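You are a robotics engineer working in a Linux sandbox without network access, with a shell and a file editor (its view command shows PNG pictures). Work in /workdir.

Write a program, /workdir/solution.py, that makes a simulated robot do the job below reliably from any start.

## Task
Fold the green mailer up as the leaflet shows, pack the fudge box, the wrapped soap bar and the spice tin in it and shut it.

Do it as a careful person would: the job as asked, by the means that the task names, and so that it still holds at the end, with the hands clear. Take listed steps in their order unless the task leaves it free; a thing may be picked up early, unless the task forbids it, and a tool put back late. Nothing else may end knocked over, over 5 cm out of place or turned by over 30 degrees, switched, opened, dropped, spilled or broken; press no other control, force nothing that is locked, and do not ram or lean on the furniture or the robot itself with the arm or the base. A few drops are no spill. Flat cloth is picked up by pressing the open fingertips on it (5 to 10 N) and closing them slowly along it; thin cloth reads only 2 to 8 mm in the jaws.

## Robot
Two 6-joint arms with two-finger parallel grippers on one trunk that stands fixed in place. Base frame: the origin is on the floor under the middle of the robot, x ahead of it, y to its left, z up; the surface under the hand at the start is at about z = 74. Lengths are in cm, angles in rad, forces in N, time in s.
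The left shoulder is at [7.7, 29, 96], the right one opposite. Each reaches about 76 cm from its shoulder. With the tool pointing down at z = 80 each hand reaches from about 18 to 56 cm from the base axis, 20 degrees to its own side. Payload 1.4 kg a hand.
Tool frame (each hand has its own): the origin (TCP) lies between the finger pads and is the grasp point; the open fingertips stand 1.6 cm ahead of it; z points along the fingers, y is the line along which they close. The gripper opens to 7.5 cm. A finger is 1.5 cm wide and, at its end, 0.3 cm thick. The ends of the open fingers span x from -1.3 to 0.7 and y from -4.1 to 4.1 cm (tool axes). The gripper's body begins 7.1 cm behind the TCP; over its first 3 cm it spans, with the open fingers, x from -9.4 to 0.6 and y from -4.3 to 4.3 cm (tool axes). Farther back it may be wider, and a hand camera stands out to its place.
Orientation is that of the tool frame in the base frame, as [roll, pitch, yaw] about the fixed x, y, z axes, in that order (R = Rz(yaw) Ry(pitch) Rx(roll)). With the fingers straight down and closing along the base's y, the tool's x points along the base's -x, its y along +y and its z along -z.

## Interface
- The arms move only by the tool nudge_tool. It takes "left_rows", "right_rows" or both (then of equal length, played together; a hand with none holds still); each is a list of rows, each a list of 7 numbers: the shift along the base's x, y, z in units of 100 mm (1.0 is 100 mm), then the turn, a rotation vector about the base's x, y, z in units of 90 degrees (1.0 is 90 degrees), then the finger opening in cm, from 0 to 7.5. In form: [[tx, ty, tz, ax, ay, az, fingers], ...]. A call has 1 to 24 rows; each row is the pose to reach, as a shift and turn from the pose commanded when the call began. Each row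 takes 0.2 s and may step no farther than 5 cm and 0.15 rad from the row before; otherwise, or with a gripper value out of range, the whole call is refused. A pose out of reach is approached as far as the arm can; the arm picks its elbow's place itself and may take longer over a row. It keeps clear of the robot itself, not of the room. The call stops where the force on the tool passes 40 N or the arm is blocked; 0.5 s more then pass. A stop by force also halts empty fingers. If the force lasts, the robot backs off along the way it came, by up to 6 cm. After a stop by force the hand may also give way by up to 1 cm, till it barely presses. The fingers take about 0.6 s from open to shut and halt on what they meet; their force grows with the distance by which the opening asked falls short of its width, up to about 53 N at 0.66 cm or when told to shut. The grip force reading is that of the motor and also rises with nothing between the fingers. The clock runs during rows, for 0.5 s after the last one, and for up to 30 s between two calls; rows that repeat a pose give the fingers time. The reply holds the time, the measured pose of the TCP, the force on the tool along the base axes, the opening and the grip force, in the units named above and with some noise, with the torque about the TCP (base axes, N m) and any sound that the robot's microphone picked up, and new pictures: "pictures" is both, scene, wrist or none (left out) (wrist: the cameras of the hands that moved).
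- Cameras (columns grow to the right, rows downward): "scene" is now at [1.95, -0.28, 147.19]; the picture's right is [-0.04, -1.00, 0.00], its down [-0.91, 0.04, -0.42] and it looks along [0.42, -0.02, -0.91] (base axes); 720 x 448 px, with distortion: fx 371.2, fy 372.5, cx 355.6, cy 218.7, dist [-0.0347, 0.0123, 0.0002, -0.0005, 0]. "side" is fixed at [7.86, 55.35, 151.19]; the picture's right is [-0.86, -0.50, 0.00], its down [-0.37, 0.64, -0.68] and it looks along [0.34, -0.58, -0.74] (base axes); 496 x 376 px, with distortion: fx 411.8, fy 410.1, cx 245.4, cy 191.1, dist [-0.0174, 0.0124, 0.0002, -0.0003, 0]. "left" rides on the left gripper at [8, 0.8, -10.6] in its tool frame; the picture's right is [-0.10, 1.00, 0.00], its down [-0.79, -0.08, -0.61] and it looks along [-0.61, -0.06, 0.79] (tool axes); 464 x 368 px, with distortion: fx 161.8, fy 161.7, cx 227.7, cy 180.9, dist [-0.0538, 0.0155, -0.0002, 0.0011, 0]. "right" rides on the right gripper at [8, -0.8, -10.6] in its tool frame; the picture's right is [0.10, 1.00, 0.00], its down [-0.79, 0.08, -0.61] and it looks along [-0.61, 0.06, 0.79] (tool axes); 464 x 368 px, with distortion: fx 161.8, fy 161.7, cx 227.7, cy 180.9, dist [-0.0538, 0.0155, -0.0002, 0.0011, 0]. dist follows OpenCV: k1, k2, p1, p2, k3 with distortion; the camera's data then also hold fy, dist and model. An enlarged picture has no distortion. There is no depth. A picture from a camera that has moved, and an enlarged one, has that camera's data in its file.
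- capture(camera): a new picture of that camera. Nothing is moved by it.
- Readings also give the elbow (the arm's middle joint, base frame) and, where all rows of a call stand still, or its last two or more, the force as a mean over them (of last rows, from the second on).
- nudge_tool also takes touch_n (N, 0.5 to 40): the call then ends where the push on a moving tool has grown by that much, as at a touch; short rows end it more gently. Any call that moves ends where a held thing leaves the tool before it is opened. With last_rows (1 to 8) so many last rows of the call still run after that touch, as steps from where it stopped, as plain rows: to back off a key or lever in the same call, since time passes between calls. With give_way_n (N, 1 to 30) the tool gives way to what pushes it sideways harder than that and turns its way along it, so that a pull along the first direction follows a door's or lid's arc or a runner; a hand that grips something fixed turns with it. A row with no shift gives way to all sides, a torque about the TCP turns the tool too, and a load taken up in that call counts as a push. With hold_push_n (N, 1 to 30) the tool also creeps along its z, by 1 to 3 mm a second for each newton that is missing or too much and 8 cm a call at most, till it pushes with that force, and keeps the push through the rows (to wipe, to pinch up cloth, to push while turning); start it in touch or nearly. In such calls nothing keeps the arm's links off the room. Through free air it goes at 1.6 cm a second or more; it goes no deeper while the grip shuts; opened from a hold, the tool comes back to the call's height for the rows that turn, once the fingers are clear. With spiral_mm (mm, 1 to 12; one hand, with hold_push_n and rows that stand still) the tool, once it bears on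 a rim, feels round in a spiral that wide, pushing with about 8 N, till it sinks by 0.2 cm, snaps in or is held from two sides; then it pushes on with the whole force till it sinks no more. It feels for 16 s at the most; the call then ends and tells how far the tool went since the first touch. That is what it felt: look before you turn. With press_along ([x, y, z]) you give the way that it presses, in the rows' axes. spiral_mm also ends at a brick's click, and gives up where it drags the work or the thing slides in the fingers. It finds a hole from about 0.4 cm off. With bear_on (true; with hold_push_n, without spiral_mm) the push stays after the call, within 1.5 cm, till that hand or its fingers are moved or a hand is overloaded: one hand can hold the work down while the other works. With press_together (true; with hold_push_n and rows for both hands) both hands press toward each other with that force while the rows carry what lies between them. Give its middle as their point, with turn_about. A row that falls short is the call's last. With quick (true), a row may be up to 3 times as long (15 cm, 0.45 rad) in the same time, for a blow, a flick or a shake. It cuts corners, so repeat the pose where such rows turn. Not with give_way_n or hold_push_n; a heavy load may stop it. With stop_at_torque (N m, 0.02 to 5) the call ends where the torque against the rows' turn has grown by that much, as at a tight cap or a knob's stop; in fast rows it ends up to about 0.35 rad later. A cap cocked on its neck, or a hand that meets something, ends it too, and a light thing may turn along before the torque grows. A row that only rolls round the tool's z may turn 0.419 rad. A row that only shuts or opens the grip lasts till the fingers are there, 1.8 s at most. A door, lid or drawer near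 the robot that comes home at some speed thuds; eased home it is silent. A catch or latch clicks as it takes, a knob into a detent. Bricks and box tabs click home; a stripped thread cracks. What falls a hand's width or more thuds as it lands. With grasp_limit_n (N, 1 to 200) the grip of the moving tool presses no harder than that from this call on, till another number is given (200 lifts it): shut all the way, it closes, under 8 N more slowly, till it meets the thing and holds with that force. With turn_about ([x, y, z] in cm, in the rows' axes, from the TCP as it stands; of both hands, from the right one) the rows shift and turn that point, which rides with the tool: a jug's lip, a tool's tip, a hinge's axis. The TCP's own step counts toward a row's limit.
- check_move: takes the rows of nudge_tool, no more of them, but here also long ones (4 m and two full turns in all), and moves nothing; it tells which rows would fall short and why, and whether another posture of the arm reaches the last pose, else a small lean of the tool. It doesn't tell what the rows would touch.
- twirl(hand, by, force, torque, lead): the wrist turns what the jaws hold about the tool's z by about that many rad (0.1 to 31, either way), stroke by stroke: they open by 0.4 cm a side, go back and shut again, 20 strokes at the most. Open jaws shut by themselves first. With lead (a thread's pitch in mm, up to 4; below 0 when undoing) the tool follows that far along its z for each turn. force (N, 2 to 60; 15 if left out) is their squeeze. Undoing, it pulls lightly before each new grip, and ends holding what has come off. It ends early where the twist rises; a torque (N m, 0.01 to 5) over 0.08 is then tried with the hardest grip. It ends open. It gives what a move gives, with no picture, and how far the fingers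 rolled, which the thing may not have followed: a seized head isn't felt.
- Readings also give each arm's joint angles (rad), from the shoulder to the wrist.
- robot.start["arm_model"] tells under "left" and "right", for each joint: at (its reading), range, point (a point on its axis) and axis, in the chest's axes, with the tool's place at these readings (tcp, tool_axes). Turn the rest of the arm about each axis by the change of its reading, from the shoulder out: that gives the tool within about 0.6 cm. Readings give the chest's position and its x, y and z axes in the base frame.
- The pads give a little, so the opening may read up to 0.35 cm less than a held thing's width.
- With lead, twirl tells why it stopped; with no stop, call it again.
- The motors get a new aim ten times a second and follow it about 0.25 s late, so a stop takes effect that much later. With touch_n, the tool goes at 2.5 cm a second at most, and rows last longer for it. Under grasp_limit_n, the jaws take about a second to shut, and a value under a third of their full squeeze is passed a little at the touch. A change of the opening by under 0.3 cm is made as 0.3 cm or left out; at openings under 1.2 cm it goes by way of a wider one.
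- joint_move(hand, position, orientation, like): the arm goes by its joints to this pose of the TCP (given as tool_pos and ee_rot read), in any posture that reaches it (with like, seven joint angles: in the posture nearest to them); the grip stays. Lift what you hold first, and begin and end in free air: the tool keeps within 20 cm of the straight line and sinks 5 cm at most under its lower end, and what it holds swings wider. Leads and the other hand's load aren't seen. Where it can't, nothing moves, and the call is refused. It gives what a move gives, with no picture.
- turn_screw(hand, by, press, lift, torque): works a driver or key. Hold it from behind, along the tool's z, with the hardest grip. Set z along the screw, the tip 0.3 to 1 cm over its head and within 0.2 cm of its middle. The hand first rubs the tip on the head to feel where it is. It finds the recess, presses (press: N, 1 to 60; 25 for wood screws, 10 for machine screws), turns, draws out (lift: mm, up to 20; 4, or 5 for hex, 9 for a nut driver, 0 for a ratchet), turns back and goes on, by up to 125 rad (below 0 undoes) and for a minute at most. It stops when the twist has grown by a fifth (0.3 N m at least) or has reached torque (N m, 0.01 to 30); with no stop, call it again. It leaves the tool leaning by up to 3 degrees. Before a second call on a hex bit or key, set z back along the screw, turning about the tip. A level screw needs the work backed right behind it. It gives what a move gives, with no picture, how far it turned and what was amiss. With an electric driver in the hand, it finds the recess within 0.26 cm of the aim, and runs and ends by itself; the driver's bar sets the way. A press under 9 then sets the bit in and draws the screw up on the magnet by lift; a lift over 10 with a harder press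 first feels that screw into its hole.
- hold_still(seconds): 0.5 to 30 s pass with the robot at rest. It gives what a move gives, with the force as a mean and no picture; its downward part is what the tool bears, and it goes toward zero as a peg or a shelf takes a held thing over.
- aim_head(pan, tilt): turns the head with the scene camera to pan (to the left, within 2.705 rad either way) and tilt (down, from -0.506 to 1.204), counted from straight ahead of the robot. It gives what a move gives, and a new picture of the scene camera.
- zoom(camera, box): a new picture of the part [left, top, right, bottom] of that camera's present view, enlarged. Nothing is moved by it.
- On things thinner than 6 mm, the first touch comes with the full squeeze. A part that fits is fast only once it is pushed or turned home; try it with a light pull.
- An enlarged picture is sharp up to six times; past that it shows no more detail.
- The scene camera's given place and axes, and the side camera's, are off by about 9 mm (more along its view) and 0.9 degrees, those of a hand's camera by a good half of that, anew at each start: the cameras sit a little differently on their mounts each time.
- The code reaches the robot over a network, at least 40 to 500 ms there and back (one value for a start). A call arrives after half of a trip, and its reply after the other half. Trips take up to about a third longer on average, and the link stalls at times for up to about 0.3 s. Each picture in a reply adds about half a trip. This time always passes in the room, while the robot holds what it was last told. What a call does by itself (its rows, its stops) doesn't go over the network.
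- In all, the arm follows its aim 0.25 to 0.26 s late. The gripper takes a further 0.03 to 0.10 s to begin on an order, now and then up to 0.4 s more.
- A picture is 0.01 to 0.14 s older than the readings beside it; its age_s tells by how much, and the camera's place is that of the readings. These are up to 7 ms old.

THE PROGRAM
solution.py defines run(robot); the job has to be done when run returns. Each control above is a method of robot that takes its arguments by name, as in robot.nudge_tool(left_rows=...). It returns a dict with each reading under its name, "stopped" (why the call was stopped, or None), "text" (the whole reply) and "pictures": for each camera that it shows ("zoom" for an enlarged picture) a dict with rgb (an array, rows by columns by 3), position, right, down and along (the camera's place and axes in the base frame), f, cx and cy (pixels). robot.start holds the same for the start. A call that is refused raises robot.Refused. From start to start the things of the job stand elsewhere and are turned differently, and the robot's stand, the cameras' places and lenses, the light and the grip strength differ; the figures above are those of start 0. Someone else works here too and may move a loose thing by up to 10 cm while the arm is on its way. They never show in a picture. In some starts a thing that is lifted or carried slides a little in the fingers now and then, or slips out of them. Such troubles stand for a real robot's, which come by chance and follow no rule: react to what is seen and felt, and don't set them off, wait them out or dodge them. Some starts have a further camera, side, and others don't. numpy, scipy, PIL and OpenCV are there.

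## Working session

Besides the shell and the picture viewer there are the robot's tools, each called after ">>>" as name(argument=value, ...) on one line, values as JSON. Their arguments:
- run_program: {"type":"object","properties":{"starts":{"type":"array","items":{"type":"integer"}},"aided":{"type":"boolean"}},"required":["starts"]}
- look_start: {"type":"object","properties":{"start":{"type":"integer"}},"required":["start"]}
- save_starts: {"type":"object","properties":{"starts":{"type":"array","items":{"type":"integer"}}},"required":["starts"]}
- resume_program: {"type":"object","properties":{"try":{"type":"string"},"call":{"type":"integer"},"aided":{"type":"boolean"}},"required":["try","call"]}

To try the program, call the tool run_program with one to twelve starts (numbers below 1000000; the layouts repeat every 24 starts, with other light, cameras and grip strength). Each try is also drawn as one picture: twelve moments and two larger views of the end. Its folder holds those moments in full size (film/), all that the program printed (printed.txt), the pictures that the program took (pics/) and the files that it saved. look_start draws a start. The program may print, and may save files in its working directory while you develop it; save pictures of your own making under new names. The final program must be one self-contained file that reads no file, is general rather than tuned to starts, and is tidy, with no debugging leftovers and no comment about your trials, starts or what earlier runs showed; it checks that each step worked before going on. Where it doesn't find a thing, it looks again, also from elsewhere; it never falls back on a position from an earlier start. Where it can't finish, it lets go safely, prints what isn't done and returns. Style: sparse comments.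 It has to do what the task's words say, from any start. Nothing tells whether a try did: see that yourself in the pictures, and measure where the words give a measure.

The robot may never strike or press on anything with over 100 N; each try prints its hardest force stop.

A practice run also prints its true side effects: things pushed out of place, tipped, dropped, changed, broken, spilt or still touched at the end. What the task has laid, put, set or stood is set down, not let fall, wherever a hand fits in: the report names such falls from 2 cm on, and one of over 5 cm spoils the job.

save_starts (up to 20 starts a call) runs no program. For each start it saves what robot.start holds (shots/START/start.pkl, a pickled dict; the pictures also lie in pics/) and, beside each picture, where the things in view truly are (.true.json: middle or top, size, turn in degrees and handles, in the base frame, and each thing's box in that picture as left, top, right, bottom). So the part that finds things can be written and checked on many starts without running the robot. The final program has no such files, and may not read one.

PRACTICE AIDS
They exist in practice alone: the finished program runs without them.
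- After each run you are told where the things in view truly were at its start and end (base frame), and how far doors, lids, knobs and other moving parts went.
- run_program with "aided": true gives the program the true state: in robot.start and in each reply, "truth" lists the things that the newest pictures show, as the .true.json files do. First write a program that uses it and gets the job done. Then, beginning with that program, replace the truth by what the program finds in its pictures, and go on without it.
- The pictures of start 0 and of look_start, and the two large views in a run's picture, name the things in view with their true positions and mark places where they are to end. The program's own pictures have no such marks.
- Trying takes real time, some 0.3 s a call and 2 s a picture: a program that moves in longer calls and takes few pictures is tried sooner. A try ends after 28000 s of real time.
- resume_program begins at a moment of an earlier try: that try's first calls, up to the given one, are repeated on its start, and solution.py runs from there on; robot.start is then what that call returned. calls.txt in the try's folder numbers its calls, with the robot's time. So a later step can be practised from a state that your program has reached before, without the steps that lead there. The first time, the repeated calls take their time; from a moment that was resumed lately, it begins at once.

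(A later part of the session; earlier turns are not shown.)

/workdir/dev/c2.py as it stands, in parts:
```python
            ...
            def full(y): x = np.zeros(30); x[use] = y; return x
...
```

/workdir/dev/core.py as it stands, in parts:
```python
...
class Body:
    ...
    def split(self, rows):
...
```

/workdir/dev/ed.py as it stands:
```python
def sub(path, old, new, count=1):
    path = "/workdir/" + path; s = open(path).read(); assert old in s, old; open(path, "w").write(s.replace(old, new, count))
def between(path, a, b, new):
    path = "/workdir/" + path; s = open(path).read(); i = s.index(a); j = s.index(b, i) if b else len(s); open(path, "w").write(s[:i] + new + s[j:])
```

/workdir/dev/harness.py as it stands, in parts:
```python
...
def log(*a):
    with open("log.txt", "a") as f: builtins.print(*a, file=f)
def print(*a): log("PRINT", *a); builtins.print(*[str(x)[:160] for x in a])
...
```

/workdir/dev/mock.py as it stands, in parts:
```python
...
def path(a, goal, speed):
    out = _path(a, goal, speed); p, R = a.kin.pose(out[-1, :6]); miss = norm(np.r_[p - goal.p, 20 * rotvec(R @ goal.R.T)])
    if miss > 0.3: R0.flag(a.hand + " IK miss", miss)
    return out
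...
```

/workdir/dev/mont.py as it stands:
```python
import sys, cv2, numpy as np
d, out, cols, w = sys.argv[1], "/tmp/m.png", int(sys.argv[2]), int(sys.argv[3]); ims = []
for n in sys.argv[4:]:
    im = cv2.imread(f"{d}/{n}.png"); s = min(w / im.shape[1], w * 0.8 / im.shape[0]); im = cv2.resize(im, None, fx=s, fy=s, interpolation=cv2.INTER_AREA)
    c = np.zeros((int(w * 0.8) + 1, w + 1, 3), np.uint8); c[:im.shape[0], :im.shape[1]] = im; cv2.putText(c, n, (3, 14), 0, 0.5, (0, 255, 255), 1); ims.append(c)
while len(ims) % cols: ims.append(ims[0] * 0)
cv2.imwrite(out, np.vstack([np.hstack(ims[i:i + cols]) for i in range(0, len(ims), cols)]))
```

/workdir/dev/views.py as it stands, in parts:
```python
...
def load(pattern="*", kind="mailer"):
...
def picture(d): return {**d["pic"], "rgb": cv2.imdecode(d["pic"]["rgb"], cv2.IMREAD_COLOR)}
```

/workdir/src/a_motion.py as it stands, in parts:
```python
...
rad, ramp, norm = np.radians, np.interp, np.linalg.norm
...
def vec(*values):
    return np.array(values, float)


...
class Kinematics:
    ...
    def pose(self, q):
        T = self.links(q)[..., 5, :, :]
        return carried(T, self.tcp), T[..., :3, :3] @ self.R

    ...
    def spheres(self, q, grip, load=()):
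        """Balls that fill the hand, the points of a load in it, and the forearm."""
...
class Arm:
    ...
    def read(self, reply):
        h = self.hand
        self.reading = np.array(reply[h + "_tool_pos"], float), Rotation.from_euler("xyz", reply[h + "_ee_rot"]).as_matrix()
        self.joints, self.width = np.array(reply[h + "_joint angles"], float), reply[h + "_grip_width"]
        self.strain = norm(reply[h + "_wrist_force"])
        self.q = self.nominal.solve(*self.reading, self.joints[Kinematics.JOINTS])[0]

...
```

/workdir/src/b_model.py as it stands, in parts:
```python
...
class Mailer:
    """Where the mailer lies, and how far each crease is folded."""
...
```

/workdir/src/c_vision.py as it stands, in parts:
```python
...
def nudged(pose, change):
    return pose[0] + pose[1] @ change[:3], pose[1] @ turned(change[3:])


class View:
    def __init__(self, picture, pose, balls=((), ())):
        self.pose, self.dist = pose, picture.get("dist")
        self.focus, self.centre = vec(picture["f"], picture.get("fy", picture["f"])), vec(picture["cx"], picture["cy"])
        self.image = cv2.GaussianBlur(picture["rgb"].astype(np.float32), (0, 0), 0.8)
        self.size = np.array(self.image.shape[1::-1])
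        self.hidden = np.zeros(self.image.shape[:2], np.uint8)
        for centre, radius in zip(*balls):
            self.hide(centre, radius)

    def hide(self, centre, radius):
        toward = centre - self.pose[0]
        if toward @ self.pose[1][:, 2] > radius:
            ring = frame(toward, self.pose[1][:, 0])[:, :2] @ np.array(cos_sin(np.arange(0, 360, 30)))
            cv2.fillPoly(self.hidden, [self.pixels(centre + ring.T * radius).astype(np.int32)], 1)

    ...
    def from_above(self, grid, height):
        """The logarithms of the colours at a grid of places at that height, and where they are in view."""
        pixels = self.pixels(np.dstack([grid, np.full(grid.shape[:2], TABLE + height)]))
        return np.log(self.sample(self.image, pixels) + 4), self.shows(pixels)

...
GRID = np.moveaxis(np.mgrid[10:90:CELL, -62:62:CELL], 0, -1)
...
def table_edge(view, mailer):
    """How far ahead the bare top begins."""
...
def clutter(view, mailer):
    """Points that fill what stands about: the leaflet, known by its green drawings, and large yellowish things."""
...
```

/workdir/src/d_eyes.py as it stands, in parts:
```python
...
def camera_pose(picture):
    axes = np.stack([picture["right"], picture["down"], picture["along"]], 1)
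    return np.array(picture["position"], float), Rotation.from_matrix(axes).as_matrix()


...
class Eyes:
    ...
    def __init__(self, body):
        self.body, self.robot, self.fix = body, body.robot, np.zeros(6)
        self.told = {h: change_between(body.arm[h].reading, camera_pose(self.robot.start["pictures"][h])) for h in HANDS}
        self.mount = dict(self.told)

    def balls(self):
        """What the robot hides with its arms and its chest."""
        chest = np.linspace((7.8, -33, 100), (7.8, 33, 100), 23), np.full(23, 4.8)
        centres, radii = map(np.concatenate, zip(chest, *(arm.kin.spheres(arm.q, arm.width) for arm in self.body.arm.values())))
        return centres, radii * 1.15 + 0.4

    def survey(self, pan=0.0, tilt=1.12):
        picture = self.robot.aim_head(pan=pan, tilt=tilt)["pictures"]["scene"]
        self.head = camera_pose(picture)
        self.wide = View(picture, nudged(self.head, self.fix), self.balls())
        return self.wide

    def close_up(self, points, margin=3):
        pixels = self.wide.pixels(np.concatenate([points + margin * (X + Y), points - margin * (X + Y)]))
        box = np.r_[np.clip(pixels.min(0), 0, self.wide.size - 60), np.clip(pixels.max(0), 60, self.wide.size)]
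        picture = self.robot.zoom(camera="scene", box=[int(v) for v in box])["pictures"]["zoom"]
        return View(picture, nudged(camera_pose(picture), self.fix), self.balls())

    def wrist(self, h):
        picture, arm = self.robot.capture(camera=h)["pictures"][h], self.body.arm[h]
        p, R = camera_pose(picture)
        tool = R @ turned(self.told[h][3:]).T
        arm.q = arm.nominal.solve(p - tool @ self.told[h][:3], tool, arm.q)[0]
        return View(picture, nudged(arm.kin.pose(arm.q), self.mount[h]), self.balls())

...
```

```bash
cd /workdir; python3 dev/mont.py runs/123_start383/pics 3 464 008_left 012_left 015_left 009_right 013_right 016_right; ls runs/123_start383/pics | head -30; cat dev/views.py | head -30
```

```text
000_left.json
000_left.png
000_right.json
000_right.png
000_scene.json
000_scene.png
000_side.json
000_side.png
005_scene.json
005_scene.png
006_zoom.json
006_zoom.png
008_left.json
008_left.png
009_right.json
009_right.png
012_left.json
012_left.png
013_right.json
013_right.png
015_left.json
015_left.png
016_right.json
016_right.png
019_left.json
019_left.png
020_right.json
020_right.png
022_left.json
022_left.png
import pickle, glob, cv2, numpy as np
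def load(pattern="*", kind="mailer"):
    out = []
    for f in sorted(glob.glob(f"/workdir/runs/{pattern}/views.pkl")):
        with open(f, "rb") as s:
            while True:
                try: d = pickle.load(s)
                except EOFError: break
                d["run"] = f.split("/")[-2]
                if d["kind"] == kind: out.append(d)
    return out
def picture(d): return {**d["pic"], "rgb": cv2.imdecode(d["pic"]["rgb"], cv2.IMREAD_COLOR)}
```

View /tmp/m.png

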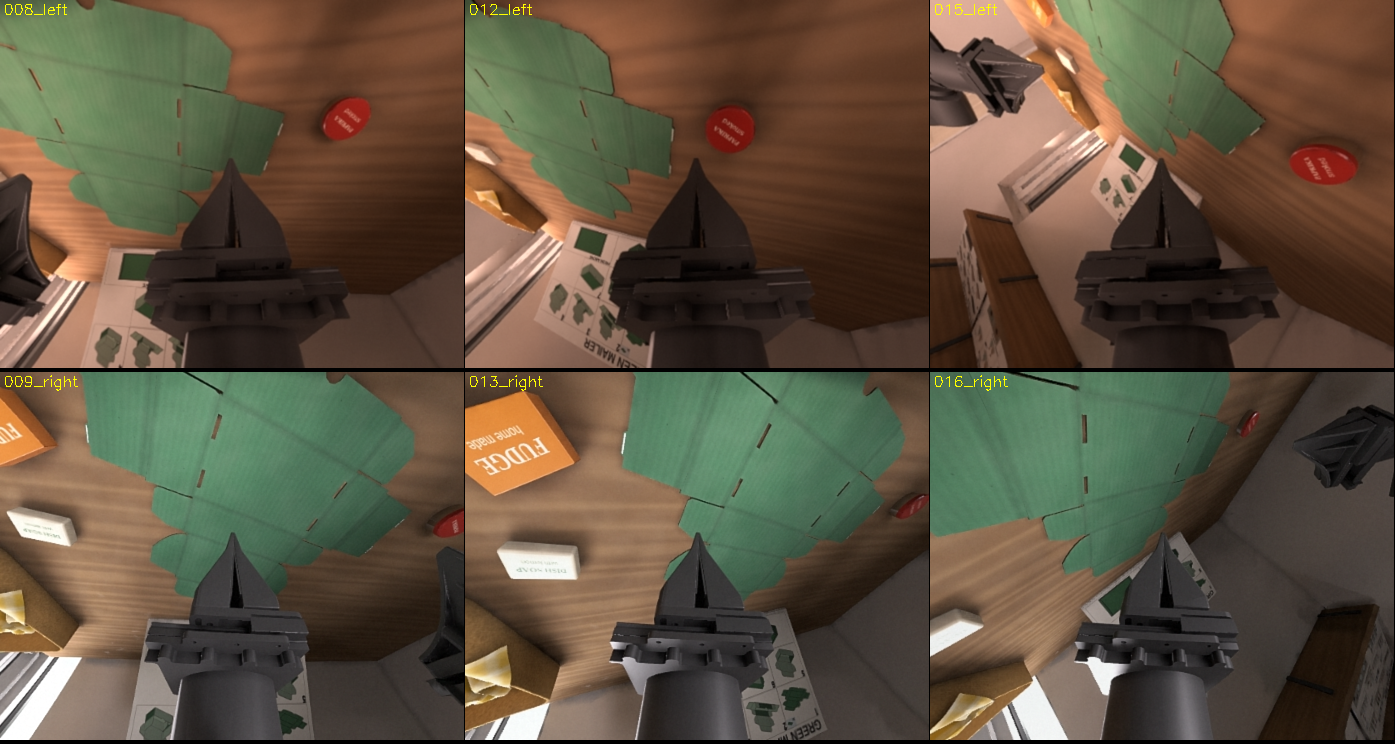

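```bash
cd /workdir
cat > /tmp/col.py <<'E'
import glob,cv2,numpy as np,os
def card(f):
    im=cv2.GaussianBlur(cv2.imread(f)[...,::-1].astype(np.float32),(0,0),1.5)+3
    L=np.log(im); g=L[...,1]-L[...,0]; ok=im[...,1]>30
    t=np.percentile(g[ok],98); sel=ok&(g>t-0.15)
    wood=ok&(g<t-0.4)
    return np.median(g[sel]),np.median((L[...,1]-L[...,2])[sel]),np.median(g[wood]) if wood.any() else 9,np.median(im[...,1][sel])
seen=set(); rows=[]
for d in sorted(glob.glob('runs/*_start*')):
    n=d.split('start')[1]
    if n in seen or d<'runs/095': continue
    fs=sorted(glob.glob(d+'/pics/*.png'))
    pick=[next((f for f in fs if f.endswith(k+'.png') and '/000_' not in f and int(os.path.basename(f)[:3])<15),None) for k in('zoom','left','right')]
    if None in pick: continue
    seen.add(n); r=np.array([card(f) for f in pick]); rows.append(r)
    print(n,*[' | %.2f %.2f w%.2f %3.0f'%tuple(x) for x in r])
rows=np.array(rows); print(rows.mean(0).round(2),rows.std(0).round(2),rows.min(0).round(2),rows.max(0).round(2),sep='\n')
E
python3 /tmp/col.py; cat src/c_watch.py
```

```text
26  | 0.38 0.27 w-0.25 125  | 0.37 0.27 w-0.24 143  | 0.41 0.27 w-0.21 109
28  | 0.37 0.30 w-0.26  62  | 0.34 0.30 w-0.25  73  | 0.36 0.28 w-0.20  71
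29  | 0.34 0.31 w-0.28 110  | 0.37 0.27 w-0.24 121  | 0.27 0.33 w-0.31 143
30  | 0.35 0.32 w-0.29  89  | 0.34 0.34 w-0.29  94  | 0.38 0.32 w-0.24 106
204  | 0.41 0.22 w-0.22 112  | 0.40 0.19 w-0.21 146  | 0.35 0.23 w-0.19 118
205  | 0.39 0.27 w-0.23 111  | 0.37 0.26 w-0.30 104  | 0.36 0.28 w-0.22 105
210  | 0.37 0.24 w-0.23 120  | 0.34 0.19 w-0.23 154  | 0.40 0.19 w-0.14 141
216  | 0.45 0.24 w-0.20  64  | 0.44 0.21 w-0.19  97  | 0.46 0.22 w-0.19  66
221  | 0.39 0.31 w-0.25  49  | 0.37 0.25 w-0.23  64  | 0.40 0.29 w-0.19  47
225  | 0.39 0.28 w-0.25  92  | 0.29 0.34 w-0.32 130  | 0.37 0.29 w-0.21  99
230  | 0.37 0.29 w-0.22  56  | 0.39 0.27 w-0.25  73  | 0.39 0.26 w-0.19  46
236  | 0.42 0.27 w-0.18 130  | 0.40 0.24 w-0.23 143  | 0.39 0.23 w-0.15 153
1  | 0.34 0.31 w-0.30  72  | 0.30 0.34 w-0.31  71  | 0.37 0.32 w-0.26  53
14  | 0.39 0.23 w-0.22 152  | 0.42 0.19 w-0.16 159  | 0.38 0.24 w-0.19 151
17  | 0.41 0.22 w-0.22  89  | 0.41 0.14 w-0.22  92  | 0.43 0.18 w-0.18 101
19  | 0.31 0.28 w-0.31 105  | 0.41 0.22 w-0.22 152  | 0.40 0.23 w-0.21 103
6  | 0.38 0.30 w-0.26  89  | 0.36 0.30 w-0.27 106  | 0.35 0.32 w-0.28  95
312  | 0.44 0.29 w-0.20  77  | 0.39 0.27 w-0.24  86  | 0.40 0.30 w-0.25  66
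314  | 0.37 0.30 w-0.27  68  | 0.35 0.32 w-0.28  93  | 0.41 0.25 w-0.17  72
315  | 0.39 0.25 w-0.26  91  | 0.40 0.27 w-0.24  89  | 0.45 0.22 w-0.18  93
317  | 0.25 0.35 w-0.37 101  | 0.35 0.28 w-0.24 107  | 0.31 0.30 w-0.28  98
319  | 0.42 0.24 w-0.20  68  | 0.41 0.24 w-0.27  81  | 0.39 0.25 w-0.19  87
320  | 0.41 0.24 w-0.22 100  | 0.40 0.30 w-0.22 107  | 0.38 0.23 w-0.23 102
321  | 0.37 0.26 w-0.26 106  | 0.40 0.23 w-0.22 110  | 0.35 0.26 w-0.28  96
322  | 0.35 0.27 w-0.25 134  | 0.35 0.27 w-0.23 143  | 0.43 0.23 w-0.12 137
323  | 0.36 0.28 w-0.29  85  | 0.36 0.28 w-0.28  86  | 0.36 0.28 w-0.27  78
324  | 0.30 0.31 w-0.35  71  | 0.36 0.28 w-0.28  75  | 0.35 0.26 w-0.26  71
325  | 0.46 0.28 w-0.18  66  | 0.45 0.25 w-0.21  70  | 0.45 0.28 w-0.16  51
327  | 0.36 0.25 w-0.26 117  | 0.31 0.28 w-0.31 117  | 0.33 0.28 w-0.28 103
328  | 0.43 0.22 w-0.21 111  | 0.46 0.19 w-0.18 109  | 0.40 0.23 w-0.22 124
330  | 0.39 0.24 w-0.22  84  | 0.42 0.21 w-0.17 109  | 0.40 0.23 w-0.19  84
332  | 0.39 0.24 w-0.25 110  | 0.36 0.25 w-0.26 135  | 0.35 0.23 w-0.26 136
333  | 0.44 0.19 w-0.20  91  | 0.39 0.23 w-0.24  97  | 0.39 0.24 w-0.24 103
334  | 0.43 0.23 w-0.22  77  | 0.39 0.26 w-0.25  75  | 0.44 0.23 w-0.21  60
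335  | 0.40 0.25 w-0.24 116  | 0.40 0.25 w-0.24 102  | 0.39 0.27 w-0.23 114
336  | 0.31 0.30 w-0.34  66  | 0.33 0.30 w-0.31  71  | 0.37 0.27 w-0.26  77
338  | 0.51 0.16 w-0.13 119  | 0.44 0.20 w-0.19 109  | 0.48 0.16 w-0.13 128
339  | 0.39 0.22 w-0.21 112  | 0.42 0.19 w-0.22 130  | 0.43 0.20 w-0.13 107
341  | 0.36 0.26 w-0.25 126  | 0.32 0.27 w-0.28 147  | 0.43 0.22 w-0.15 118
344  | 0.36 0.26 w-0.28 103  | 0.36 0.27 w-0.28  85  | 0.37 0.24 w-0.23  75
356  | 0.42 0.27 w-0.20 120  | 0.40 0.27 w-0.23 146  | 0.38 0.28 w-0.17 126
337  | 0.35 0.25 w-0.25 105  | 0.38 0.20 w-0.16 137  | 0.39 0.24 w-0.18 100
340  | 0.44 0.26 w-0.20  93  | 0.40 0.29 w-0.21 110  | 0.40 0.27 w-0.23  78
342  | 0.39 0.37 w-0.27  66  | 0.35 0.39 w-0.32  67  | 0.42 0.34 w-0.18  56
343  | 0.39 0.25 w-0.25  99  | 0.38 0.25 w-0.24 113  | 0.39 0.23 w-0.22 116
350  | 0.37 0.20 w-0.22 177  | 0.40 0.18 w-0.21 161  | 0.40 0.18 w-0.16 167
353  | 0.37 0.27 w-0.27  70  | 0.39 0.26 w-0.26  68  | 0.37 0.29 w-0.28  64
355  | 0.34 0.27 w-0.29  74  | 0.36 0.25 w-0.27  81  | 0.35 0.28 w-0.24  90
361  | 0.41 0.21 w-0.24  76  | 0.43 0.18 w-0.19  91  | 0.44 0.18 w-0.19  92
363  | 0.43 0.19 w-0.19 130  | 0.43 0.21 w-0.19 147  | 0.45 0.17 w-0.14 157
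364  | 0.36 0.28 w-0.26  89  | 0.40 0.26 w-0.22  96  | 0.38 0.26 w-0.23 118
366  | 0.38 0.26 w-0.26  94  | 0.42 0.22 w-0.21 107  | 0.41 0.23 w-0.21  96
370  | 0.36 0.33 w-0.27  73  | 0.31 0.35 w-0.29  96  | 0.32 0.34 w-0.28  79
372  | 0.40 0.23 w-0.24 121  | 0.34 0.26 w-0.29 121  | 0.43 0.22 w-0.14 112
374  | 0.34 0.25 w-0.28 112  | 0.29 0.26 w-0.33 120  | 0.33 0.29 w-0.25 142
377  | 0.36 0.30 w-0.25  89  | 0.45 0.27 w-0.18  88  | 0.41 0.29 w-0.14  97
379  | 0.39 0.22 w-0.23  68  | 0.35 0.28 w-0.32  71  | 0.42 0.22 w-0.16  75
380  | 0.36 0.23 w-0.28  93  | 0.40 0.20 w-0.23 119  | 0.40 0.22 w-0.21 108
382  | 0.38 0.30 w-0.26  91  | 0.35 0.33 w-0.28  86  | 0.39 0.30 w-0.23  85
383  | 0.37 0.25 w-0.27 105  | 0.18 0.35 w-0.44 121  | 0.37 0.25 w-0.23 128
[[  0.38   0.26  -0.25  96.18]
 [  0.38   0.26  -0.25 106.73]
 [  0.39   0.25  -0.21  99.55]]
[[ 0.04  0.04  0.04 24.51]
 [ 0.05  0.05  0.05 26.99]
 [ 0.04  0.04  0.05 28.89]]
[[ 0.25  0.16 -0.37 49.33]
 [ 0.18  0.14 -0.44 63.58]
 [ 0.27  0.16 -0.31 45.63]]
[[ 5.1000e-01  3.7000e-01 -1.3000e-01  1.7730e+02]
 [ 4.6000e-01  3.9000e-01 -1.6000e-01  1.6057e+02]
 [ 4.8000e-01  3.4000e-01 -1.2000e-01  1.6718e+02]]
# ---------------------------------------------------------------- following the folds

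LEAST, MOST = np.array([{"base": (0, 30), "front": (-5, 125), "back": (-5, 125), "lid": (-30, 95), "flap": (-20, 140),
                         "outer": (-5, 94), "top": (-5, 95), "inner": (-10, 150), "ear": (-85, 130),
                         "wing": (-40, 130)}[name.split()[-1]] for name in NAMES]).T
LINKED = [{"base": 1, "back": 1}, {"base": 1, "back": 1, "front": -1}, {"back": 1, "lid": -1}, {"lid": 1, "flap": -1},
          *({h + " outer": 1, h + " inner": -1} for h in HANDS)]


class Watch:
    """Fits the mailer's place and folds to a picture, by its green area and by the edges of its panels."""
    WAYS = 16

    def __init__(self, view, expected, changed):
        self.view, self.usual = view, expected.state
        self.doubt = np.r_[1.5, 1.5, 6, [25 if name in changed else 4 for name in NAMES]]
        self.fixed = [h + " top" for h in HANDS]
        for h in expected.latched:
            self.fixed += [f"{h} {part}" for part in SIDE_PARTS] + ["base", "front", "back"]
        self.doubt[[3 + NAMES.index(name) for name in self.fixed]] = 0.2 if len(self.fixed) > 2 else 3
        logs, shown = np.log(view.image + 5), view.hidden == 0
        green = np.clip(logs[..., 1] - logs[..., 0], -0.1, 0.5)
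        small = cv2.resize(np.clip((green - 0.1) * 6, -1, 1) * shown, None, fx=0.5, fy=0.5, interpolation=cv2.INTER_AREA)
        self.green = np.dstack([np.maximum(small, 0), np.minimum(small, 0)])
        self.scale = view.focus[0] / norm(expected.origin - view.pose[0])
        slopes = [[cv2.Sobel(image, cv2.CV_32F, *order) / 8 for order in ((1, 0), (0, 1))] for image in (green, logs[..., 1])]
        self.marks = np.zeros((2, self.WAYS, *shown.shape), np.float32)
        for k in range(self.WAYS):
            c, s = map(float, cos_sin(360 * k / self.WAYS))
            fall, step = (-(dx * c + dy * s) for dx, dy in slopes)
            fall, step = (np.maximum(across - 0.6 * np.abs(dy * c - dx * s), 0) for across, (dx, dy) in zip((fall, np.abs(step)), slopes))
            for kind, strength in enumerate((fall / 0.06 + step / 0.2, fall / 0.06 + step / 0.06)):
                self.marks[kind, k] = (strength ** 2 / (1 + strength ** 2) - 0.2) * shown
        self.marks[..., [0, -1], :] = self.marks[..., [0, -1]] = 0
        self.spread = np.array([[cv2.dilate(mark, np.ones((3, 3))) for mark in kind] for kind in self.marks])

    def outline(self, states):
        """The edges' samples in the picture: their pixels, outward ways, and lengths so far as they are in sight."""
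        T = placements(states).astype(np.float32)
        R, origin = T[..., :3, :3], T[..., None, :3, 3]
        eye = (self.view.pose[0].astype(np.float32) - origin) @ R
        facing = np.sign(eye[:, EDGE_PANEL, 0, 2:])
        points = carried(T[:, EDGE_PANEL], EDGE_POINT + facing * Z * CARD / 2).astype(np.float32)
        at = self.view.pixels(points)
        way = self.view.pixels(points + (R[:, EDGE_PANEL] @ EDGE_ALONG[..., None])[..., 0]) - at
        length = norm(way, axis=-1) + 1e-6
        local = (points[:, None] - origin) @ R
        share = local[..., 2] / (local[..., 2] - eye[..., 2] + 1e-4)
        crossed = panel_at(local[..., :2] + share[..., None] * (eye[..., :2] - local[..., :2]))
        seen = ~((share > 0.004) & (crossed == np.arange(len(NAMES))[:, None])).any(1)
        folded = np.clip(np.abs(states[:, 3 + EDGE_CREASE]) / 30 - 0.2, 0, 1)
        broadside = np.clip(0.4 + 7 * np.abs(eye[..., 0, 2]) / norm(eye[..., 0, :], axis=-1), 0, 1)[:, EDGE_PANEL]
        weight = seen * broadside * length / self.scale * np.where(EDGE_KIND == "crease", 0.4 * folded, 1)
        return at, way[..., ::-1] * (-1, 1) * facing / length[..., None], weight

    def marks_at(self, marks, pixels, out):
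        ways = np.round(np.arctan2(out[..., 1], out[..., 0]) * self.WAYS / (2 * np.pi)).astype(int) % self.WAYS
        return marks[((EDGE_KIND == "crease") * 1, ways, *self.view.cells(pixels))]

    def scores(self, states):
        at, out, weight = self.outline(states)
        T = placements(states)
        corners = [carried(T[:, i, None], np.c_[outline, np.zeros(len(outline))]) for i, outline in enumerate(OUTLINES)]
        polygons = [np.round(self.view.pixels(c) * 4 - 2).astype(np.int32) for c in corners]
        areas = []
        for rings in zip(*polygons):
            cover = np.zeros(self.green.shape, np.float32)
            for name, ring in zip(NAMES, rings):
                cv2.fillPoly(cover, [ring], (1, name not in ("base", "back")), shift=3)
            areas.append(np.vdot(cover, self.green) * 4 / self.scale ** 2)
        sunk = np.maximum(TABLE - 0.3 - np.concatenate(corners, 1)[..., 2].min(1), 0)
        return ((self.marks_at(self.spread, at, out) * weight).sum(1) + 0.7 * np.array(areas) - 5 * sunk ** 2
                - 1.2 * np.log1p(((states - self.usual) / self.doubt) ** 2).sum(1))

    def scanned(self, state, folds):
        way = np.r_[0, 0, 0, [folds.get(name, 0) for name in NAMES]]
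        step = 1.5 if {"base", "back", "lid"} & set(folds) else 3
        states = state + way * step * np.arange(-80, 81)[:, None]
        states = states[((states[:, 3:] >= LEAST) & (states[:, 3:] <= MOST)).all(1)]
        return states[np.argmax(self.scores(states))]

    def refined(self, state, reaches):
        for reach in reaches:
            at, out, weight = self.outline(state + np.r_[np.zeros((1, len(state))), np.diag(self.doubt) / 100])
            steps = np.arange(-reach, reach + 0.1, 0.5)[:, None]
            marks = self.marks_at(self.marks, at[0] + steps[..., None] * out[0], out[0])
            likely = np.exp(7 * marks - 2 * (steps / reach) ** 2)
            near = np.abs(steps - steps[likely.argmax(0), 0]) < 2.1
            offsets = (steps * likely * near).sum(0) / (likely * near).sum(0)
            weight = weight[0] * np.maximum(marks.max(0), 0)
            slopes, off = ((at[1:] - at[0]) * out[0]).sum(-1) * 100, (state - self.usual) / self.doubt
            change = np.zeros(len(state))
            for width in (reach, reach / 2, reach / 3):
                trust, pull = weight / (1 + ((offsets - change @ slopes) / width) ** 2), 6 / (1 + (off + change) ** 2)
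                change = np.linalg.solve(slopes * trust @ slopes.T + np.diag(pull + reach), slopes * trust @ offsets - pull * off)
            state = state + change * self.doubt
            state[3:] = np.clip(state[3:], LEAST, MOST)
        return state

    def fitted(self, state):
        state = np.r_[state[:3], np.clip(state[3:], LEAST, MOST)]
        moves = [folds for folds in [{name: 1} for name in NAMES] + LINKED if not set(folds) & set(self.fixed)]
        for folds in moves:
            if any(self.doubt[3 + NAMES.index(name)] > 10 for name in folds):
                state = self.scanned(state, folds)
        state = self.refined(state, (14, 10, 7, 5, 4))
        for folds in moves:
            state = self.scanned(state, folds)
        return self.refined(state, (7, 5, 4, 3, 3))

    def support(self, state):
        """How much of the cut edges that should be in sight is there."""
        at, out, weight = self.outline(state[None])
        weight = weight * self.view.shows(at) * (EDGE_KIND != "crease")
        return (weight * (self.marks_at(self.spread, at, out) > 0.3)).sum() / (weight.sum() + 5)


def lid_from_side(view, mailer):
    """From the head, a lid ajar looks much like a shut one; from the side it doesn't."""
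    states = np.array([mailer.folded({"lid": lid, "flap": flap}).state for lid in range(10, 93, 2) for flap in range(25, 125, 9)])
    return Mailer(states[np.argmax(Watch(view, mailer, ("lid", "flap")).scores(states))])


def follow(view, guesses, changed):
    """The mailer that fits the picture best, sought from these guesses, and the support that it has."""
    watch, starts = Watch(view, guesses[0], changed), []
    for guess in guesses + [locate(view, guess, range(-12, 13, 4))[1] for guess in guesses]:
        if all(np.abs((guess.state - other) / np.r_[1, 1, 3, [8] * len(NAMES)]).max() > 1 for other in starts):
            starts.append(guess.state)
    found = np.array([watch.fitted(state) for state in starts])
    best = found[np.argmax(watch.scores(found))]
    return Mailer(best), watch.support(best)
```

```bash
cd /workdir; for r in runs/*_start*; do e=$(grep -m1 '^edge' $r/log.txt 2>/dev/null | awk '{printf "%.1f", $2}'); n=${r##*start}; [ -n "$e" ] && echo "$((n % 24)) $n:$e"; done | sort -n | uniq | awk '{a[$1]=a[$1]" "$2} END{for(k=0;k<24;k++) print k, a[k]}'; python3 dev/mont.py runs/123_start372/pics 1 720 052_scene; ls runs/123_start372/pics runs/119_start339/pics | grep scene.png | head -20; cat dev/mont.py
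```

```text
0  216:20.5 312:20.8 336:20.5
1  1:16.3 361:16.1
2  26:23.0 314:23.0 338:23.0
3  315:22.8 339:20.2 363:22.8 3:22.5
4  28:20.8 364:20.8
5  221:27.5 29:27.8 317:27.5 341:27.2
6  30:15.0 366:15.1 6:14.9
7  319:23.0 7:23.2
8  320:27.8 344:28.0
9  225:20.8 321:27.5
10  322:20.2 370:20.0
11  11:22.8 323:22.5
12  204:27.5 324:27.5 372:20.0
13  205:19.8 325:19.8
14  14:17.3 230:17.3 374:17.5
15  327:27.8
16  328:28.0
17  17:16.0 353:15.9 377:15.8
18  210:21.0 330:23.0
19  19:19.7 379:19.8
20  236:23.0 332:23.0 356:23.0 380:22.8
21  333:23.2
22  22:27.8 334:27.8 382:27.8
23  335:20.2 383:20.2
000_scene.png
004_scene.png
054_scene.png
056_scene.png
077_scene.png
093_scene.png
108_scene.png
444_scene.png
465_scene.png
484_scene.png
000_scene.png
004_scene.png
052_scene.png
054_scene.png
073_scene.png
088_scene.png
import sys, cv2, numpy as np
d, out, cols, w = sys.argv[1], "/tmp/m.png", int(sys.argv[2]), int(sys.argv[3]); ims = []
for n in sys.argv[4:]:
    im = cv2.imread(f"{d}/{n}.png"); s = min(w / im.shape[1], w * 0.8 / im.shape[0]); im = cv2.resize(im, None, fx=s, fy=s, interpolation=cv2.INTER_AREA)
    c = np.zeros((int(w * 0.8) + 1, w + 1, 3), np.uint8); c[:im.shape[0], :im.shape[1]] = im; cv2.putText(c, n, (3, 14), 0, 0.5, (0, 255, 255), 1); ims.append(c)
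while len(ims) % cols: ims.append(ims[0] * 0)
cv2.imwrite(out, np.vstack([np.hstack(ims[i:i + cols]) for i in range(0, len(ims), cols)]))
```

View /workdir/runs/123_start372/pics/052_scene.png

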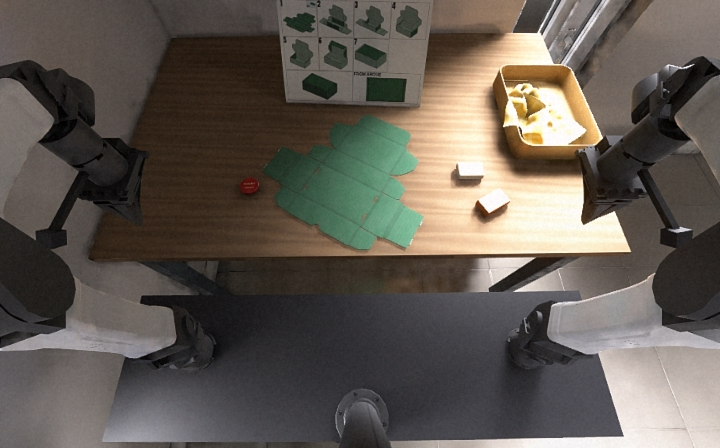

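```bash
cd /workdir; cat dev/te.py; cat dev/tg.py | head -40; cat runs/123_start372/pics/052_scene.json; ls shots | wc -l
```

```text
exec(open('/workdir/dev/tr.py').read())
from multiprocessing import Pool
cv2.setNumThreads(1)
V = [d for d in load(sys.argv[1] if len(sys.argv) > 1 else "*") if d["true"] is not None and d["run"][:3] not in ("082", "083", "084", "085", "087", "092")]
for a, b in zip(V, V[1:]):
    if a["run"] == b["run"] and "guesses" not in b: b["guesses"] = [b["expected"]] + [np.r_[b["expected"][:3], [a["true"][3 + i] if n in b["changed"] else b["expected"][3 + i] for i, n in enumerate(NAMES)]]]
V = V[::int(sys.argv[2]) if len(sys.argv) > 2 else 1]
def one(i):
    d = V[i]; t0 = time.process_time(); v = view_of(d); m, sup = follow(v, [Mailer(g) for g in d.get("guesses", [d["expected"]])], d["changed"]); dt = time.process_time() - t0
    w = Watch(v, Mailer(d["expected"]), d["changed"])
    return m.state, dt, w.scores(np.array([m.state, w.refined(d["true"].copy(), (4, 3, 3))])), sup
with Pool(2) as p: R = p.map(one, range(len(V)))
pickle.dump([(d["run"], d["n"], r[0]) for d, r in zip(V, R)], open("/tmp/te.pkl", "wb"))
E = []; n = 0; S = []
for i, (d, (st, dt, sc, sup)) in enumerate(zip(V, R)):
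    e, bad = errors(d, Mailer(st)); E.append(e[:3])
    if bad or sup < 0.62: n += 1; print(d["run"][:3] + d["run"][9:], d["n"], d["step"][:10], *bad, f"d{sc[0] - sc[1]:.0f} s{sup:.2f}")
    if not bad: S.append(sup)
print(n, "of", len(V), "median err", np.median(np.abs(E), 0) * 10, "time", np.mean([r[1] for r in R]), "support", np.percentile(S, [0, 2, 10, 50]) * 100)
exec(open('/workdir/dev/tr.py').read())
GOODS = {"fudge box": "block", "wrapped soap bar": "block", "spice tin": "tin"}
def report(d, o, kind, places, floor=0):
    t0 = time.time(); found = o.find(kind, places, floor, 0.2); out = []
    for g in found[:4]:
        e = [(norm(g.centre - p), n, (np.degrees(np.arctan2(g.axes[1, 0], g.axes[0, 0])) - t + 90) % 180 - 90) for n, (p, t) in d["goods"].items() if GOODS[n] == kind]
        e = min(e) if e else (99, "", 0)
        out.append(f"{e[1].split()[-2]}{g.half[0]:.1f}:{g.support:.2f}({e[0]:.1f},{e[2] * (kind != 'tin'):.0f})" if e[0] < 1.5 else f"X{g.support:.2f}@{g.centre[0]:.0f},{g.centre[1]:.0f}")
    return f"{kind} " + " ".join(out) + f" [{time.time() - t0:.1f}s]"
if __name__ == "__main__":
  for d in load("098*", sys.argv[1]):
    v = view_of(d); o = Outlines(v); m = Mailer(d["m"])
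    free = (GRID[..., 0] > d["edge"] + 1) & (GRID[..., 0] < 66) & (np.abs(GRID[..., 1]) < 56)
    free &= cv2.dilate(silhouette(v, m), np.ones((5, 5))) == 0
    if len(sys.argv) < 3: free &= Room(d["clutter"]).clearance(np.dstack([GRID, np.full(free.shape, TABLE + 0.)]) + Z * 0)[...] > -9
    places = GRID[::2, ::2][free[::2, ::2]]
    print(d["run"][-3:], *[report(d, o, kind, places) for kind in ("block", "tin")])
{"position": [2.13, -0.01, 147.34], "right": [-0.0014, -1.0, 0.0], "down": [-0.9001, 0.0013, -0.4358], "along": [0.4358, -0.0006, -0.9001], "f": 316.3, "cx": 355.6, "cy": 218.7, "fy": 317.3, "dist": [-0.0347, 0.0123, 0.0002, -0.0005, 0], "model": "radial", "age_s": 0.093}84
```

```bash
cd /workdir; cat dev/tr.py; python3 - <<'E'
exec(open('/workdir/dev/ed.py').read())
sub('src/c_vision.py', '''class View:
    def __init__(self, picture, pose, balls=((), ())):
        self.pose, self.dist = pose, picture.get("dist")
        self.focus, self.centre = vec(picture["f"], picture.get("fy", picture["f"])), vec(picture["cx"], picture["cy"])
        self.image = cv2.GaussianBlur(picture["rgb"].astype(np.float32), (0, 0), 0.8)
''', '''def white_balance(rgb):
    """The gains that undo a camera's colour cast, judged by the greenest part of a picture of the blank."""
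    logs = np.log(cv2.GaussianBlur(rgb.astype(np.float32), (0, 0), 1.5) + 3)
    shades = (logs[..., 1:2] - logs)[logs[..., 1] > 3.3]
    card = np.median(shades[shades[:, 0] > np.percentile(shades[:, 0], 98) - 0.15], 0)
    return np.exp(np.clip(card - (0.38, 0, 0.26), -0.35, 0.35))


class View:
    def __init__(self, picture, pose, balls, gains):
        self.pose, self.dist = pose, picture.get("dist")
        self.focus, self.centre = vec(picture["f"], picture.get("fy", picture["f"])), vec(picture["cx"], picture["cy"])
        balanced = [ramp(picture["rgb"][..., i], [0, 160, 255], [0, 160 * gain, 255]) for i, gain in enumerate(gains)]
        self.image = cv2.GaussianBlur(np.dstack(balanced).astype(np.float32), (0, 0), 0.8)
''')
sub('src/d_eyes.py', '''        self.mount = dict(self.told)
''', '''        self.mount, self.gains = dict(self.told), {}
''')
sub('src/d_eyes.py', '''    def survey(self''', '''    def view(self, camera, picture, pose):
        if camera not in self.gains:
            self.gains[camera] = white_balance(picture["rgb"])
        return View(picture, pose, self.balls(), self.gains[camera])

    def survey(self''')
sub('src/d_eyes.py', 'View(picture, nudged(self.head, self.fix), self.balls())', 'self.view("scene", picture, nudged(self.head, self.fix))')
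sub('src/d_eyes.py', 'View(picture, nudged(camera_pose(picture), self.fix), self.balls())', 'self.view("scene", picture, nudged(camera_pose(picture), self.fix))')
sub('src/d_eyes.py', 'View(picture, nudged(arm.kin.pose(arm.q), self.mount[h]), self.balls())', 'self.view(h, picture, nudged(arm.kin.pose(arm.q), self.mount[h]))')
E
cat > dev/ted.py <<'E'
import glob, json, os, sys, re
exec("".join(open(f).read() for f in sorted(glob.glob('/workdir/src/*.py'))))
TRUE_EDGE = {0:20.5,1:16.2,2:23,3:22.8,4:20.8,5:27.5,6:15,7:23,8:27.8,9:27.5,10:20.2,11:22.6,12:27.5,13:19.8,14:17.3,15:27.8,16:28,17:16,18:23,19:19.8,20:23,21:23.2,22:27.8,23:20.2}
def pic(f):
    p = json.load(open(f[:-3] + 'json')); p['rgb'] = cv2.imread(f)[..., ::-1]; return p
def surveys():
    seen = set()
    for d in sorted(glob.glob('/workdir/runs/*_start*')):
        n = int(d.split('start')[1])
        if n in seen or d < '/workdir/runs/095' or not os.path.exists(d + '/ck1.pkl'): continue
        import pickle
        ck = pickle.load(open(d + '/ck1.pkl', 'rb')); fs = sorted(glob.glob(d + '/pics/*_scene.png'))
        if len(fs) < 3: continue
        seen.add(n); first, p = pic(fs[1]), pic(fs[2]); g = white_balance(first['rgb'])
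        v = View(p, nudged(camera_pose(p), ck['job']['eyes']['fix']), ((), ()), g)
        arms = [bare_arm(a) for a in ck['job']['body']['arm'].values()]
        chest = np.linspace((7.8, -33, 100), (7.8, 33, 100), 23), np.full(23, 4.8)
        c, r = map(np.concatenate, zip(chest, *arms))
        for cc, rr in zip(c, r * 1.15 + 0.4): v.hide(cc, rr)
        yield n, d, v, Mailer(ck['job']['m']), g, ck
def bare_arm(a):
    k = object.__new__(Kinematics); vars(k).update(a['kin']); return k.spheres(a['q'], a['width'])
E
cat > /tmp/e1.py <<'E'
exec(open('/workdir/dev/ted.py').read())
ims=[]
for n,d,v,m,g,ck in surveys():
    e=table_edge(v,m); print(n,n%24,g.round(2),'%.1f'%e,TRUE_EDGE[n%24],'BAD' if abs(min(e,m.x-13)-min(TRUE_EDGE[n%24],m.x-13))>0.8 else '', len(clutter(v,m)), len(ck['job']['clutter']))
    c,s=v.from_above(GRID,0); im=(np.exp(c)-4)*s[...,None]; im=im[:120][::-1,::-1]; im=np.clip(im*100/np.median(im[s[:120][::-1,::-1]]),0,255).astype(np.uint8)[...,::-1].copy()
    im=cv2.resize(im,None,fx=0.64,fy=0.64,interpolation=cv2.INTER_AREA); cv2.putText(im,str(n),(2,12),0,0.45,(0,255,255)); ims.append(im)
while len(ims)%5: ims.append(ims[0]*0)
cv2.imwrite('/tmp/m.png',np.vstack([np.hstack(ims[i:i+5]) for i in range(0,len(ims),5)]))
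E
python3 /tmp/e1.py
```

```text
import sys, glob, time; sys.path.insert(0,'/workdir/dev')
from views import *
exec("".join(open(f).read() for f in sorted(glob.glob('/workdir/src/*.py'))))
np.set_printoptions(precision=1, suppress=True, linewidth=200)
def short(n): return "".join(w[0] for w in n.split()).upper() if " " in n else n
def view_of(d): return View(picture(d), d["pose"], d["balls"])
def draw(d, states, width=720, crop=True):
    v = view_of(d); w = Watch(v, Mailer(d["expected"]), d["changed"]); k = 2
    im = (255 * (picture(d)["rgb"] / 255.) ** 0.6).astype(np.uint8); im[v.hidden > 0] //= 2
    im = cv2.resize(im, None, fx=k, fy=k, interpolation=cv2.INTER_CUBIC); box = []
    for st, col in zip(states, ((255, 0, 0), (0, 80, 255))):
        at, out, wt = w.outline(st[None])
        for a, o, x, kind in zip(at[0], out[0], wt[0], EDGE_KIND):
            if x > 0.02:
                c = (a + 0.5) * k - 0.5; cv2.circle(im, tuple(int(round(t * 8)) for t in c), 14, col if kind != "crease" else (col[0], 255, col[2]), -1, cv2.LINE_AA, 3); box.append(c)
    lo, hi = np.maximum(np.min(box, 0) - 50, 0).astype(int), (np.max(box, 0) + 50).astype(int)
    if crop: im = im[lo[1]:hi[1], lo[0]:hi[0]]
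    f = min(width / im.shape[1], width * 0.75 / im.shape[0]); im = cv2.resize(im, None, fx=f, fy=f, interpolation=cv2.INTER_AREA)
    im = np.pad(im, ((0, int(width * 0.75) + 2 - im.shape[0]), (0, width + 2 - im.shape[1]), (0, 0)))
    cv2.putText(im, f"{d['run']} {d['n']}", (5, 18), 0, 0.6, (255, 255, 0), 2)
    return im
def sheet(ims, cols, path="/workdir/pics/m.png"):
    while len(ims) % cols: ims.append(ims[0] * 0)
    cv2.imwrite(path, np.vstack([np.hstack(ims[i:i + cols]) for i in range(0, len(ims), cols)])[..., ::-1])
def errors(d, m):
    t = Mailer(d["true"]); e = m.state - t.state; bad = []
    if norm(e[:2]) > 0.35 or abs(e[2]) > 1.5: bad.append(f"pose{e[:3]}")
    for n in d["fresh"]:
        if n[-3:] not in ("top", "ner") and abs(m[n] - t[n]) > (5 if n in ("front", "back", "base") else 8): bad.append(f"{short(n)}:{m[n]:.0f}/{t[n]:.0f}")
    for h in HANDS:
        if h + " inner" in d["fresh"] and abs(m.roll(h) - t.roll(h)) > 9: bad.append(f"{h[0]}roll:{m.roll(h):.0f}/{t.roll(h):.0f}")
    return e, bad
26 2 [0.99 1.   1.01] 23.0 23  23300 23246
28 4 [0.99 1.   1.06] 20.8 20.8  25570 25395
29 5 [0.96 1.   1.05] 27.8 27.5  12402 12186
30 6 [0.97 1.   1.07] 20.5 15  24323 23914
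1 1 [0.98 1.   1.08] 20.5 16.2  30783 30779
14 14 [1.   1.   0.97] 21.0 17.3  30508 30626
17 17 [1.02 1.   0.96] 19.8 16  29357 29617
19 19 [0.94 1.   1.02] 20.0 19.8  27607 26576
6 6 [1.   1.   1.05] 20.2 15  24304 24277
312 0 [1.06 1.   1.03] 20.8 20.5  21088 24372
314 2 [1.   1.   1.05] 23.0 23  23562 23582
315 3 [1.   1.   0.99] 22.8 22.8  23636 23690
317 5 [0.87 1.   1.09] 27.8 27.5  11441 7850
319 7 [1.04 1.   0.98] 23.0 23  20987 21301
320 8 [1.03 1.   0.98] 27.8 27.8  13426 13561
321 9 [0.99 1.   1.  ] 27.5 27.5  16543 14923
322 10 [0.97 1.   1.02] 20.2 20.2  25578 27674
323 11 [0.98 1.   1.03] 22.5 22.6  21678 21550
324 12 [0.93 1.   1.06] 27.8 27.5  17527 16754
325 13 [1.1  1.   1.03] 20.5 19.8  21346 22395
327 15 [0.97 1.   1.01] 27.8 27.8  17037 15016
328 16 [1.05 1.   0.96] 28.0 28  20365 22336
330 18 [1.01 1.   0.99] 23.0 23  16609 16825
332 20 [1.01 1.   0.98] 23.0 23  20442 20469
333 21 [1.06 1.   0.93] 23.2 23.2  19269 21598
334 22 [1.06 1.   0.97] 27.5 27.8  16842 18651
335 23 [1.02 1.   0.99] 20.2 20.2  16922 19882
336 0 [0.93 1.   1.04] 20.5 20.5  20418 19206
338 2 [1.13 1.   0.9 ] 23.0 23  23505 29162
339 3 [1.   1.   0.96] 20.2 22.8 BAD 23674 23664
341 5 [0.97 1.   1.  ] 27.2 27.5  12470 12244
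344 8 [0.98 1.   1.  ] 28.0 27.8  13425 11940
356 20 [1.04 1.   1.01] 23.0 23  20514 23265
353 17 [1.   1.   1.02] 20.2 16  29621 29631
361 1 [1.02 1.   0.95] 20.5 16.2  29664 30025
363 3 [1.05 1.   0.94] 22.8 22.8  23434 23939
364 4 [0.98 1.   1.02] 20.8 20.8  26563 26283
366 6 [1. 1. 1.] 20.0 15  24253 24253
370 10 [0.98 1.   1.08] 20.0 20.2  22597 22435
372 12 [1.01 1.   0.98] 20.0 27.5 BAD 18496 18641
374 14 [0.96 1.   0.99] 20.5 17.3  30930 30275
377 17 [0.98 1.   1.04] 21.0 16  20889 20832
379 19 [1.   1.   0.97] 20.5 19.8  28181 28201
380 20 [0.97 1.   0.97] 22.8 23  19915 19355
382 22 [0.99 1.   1.05] 27.8 27.8  16541 16406
383 23 [0.99 1.   0.99] 20.2 20.2  16342 16089
```

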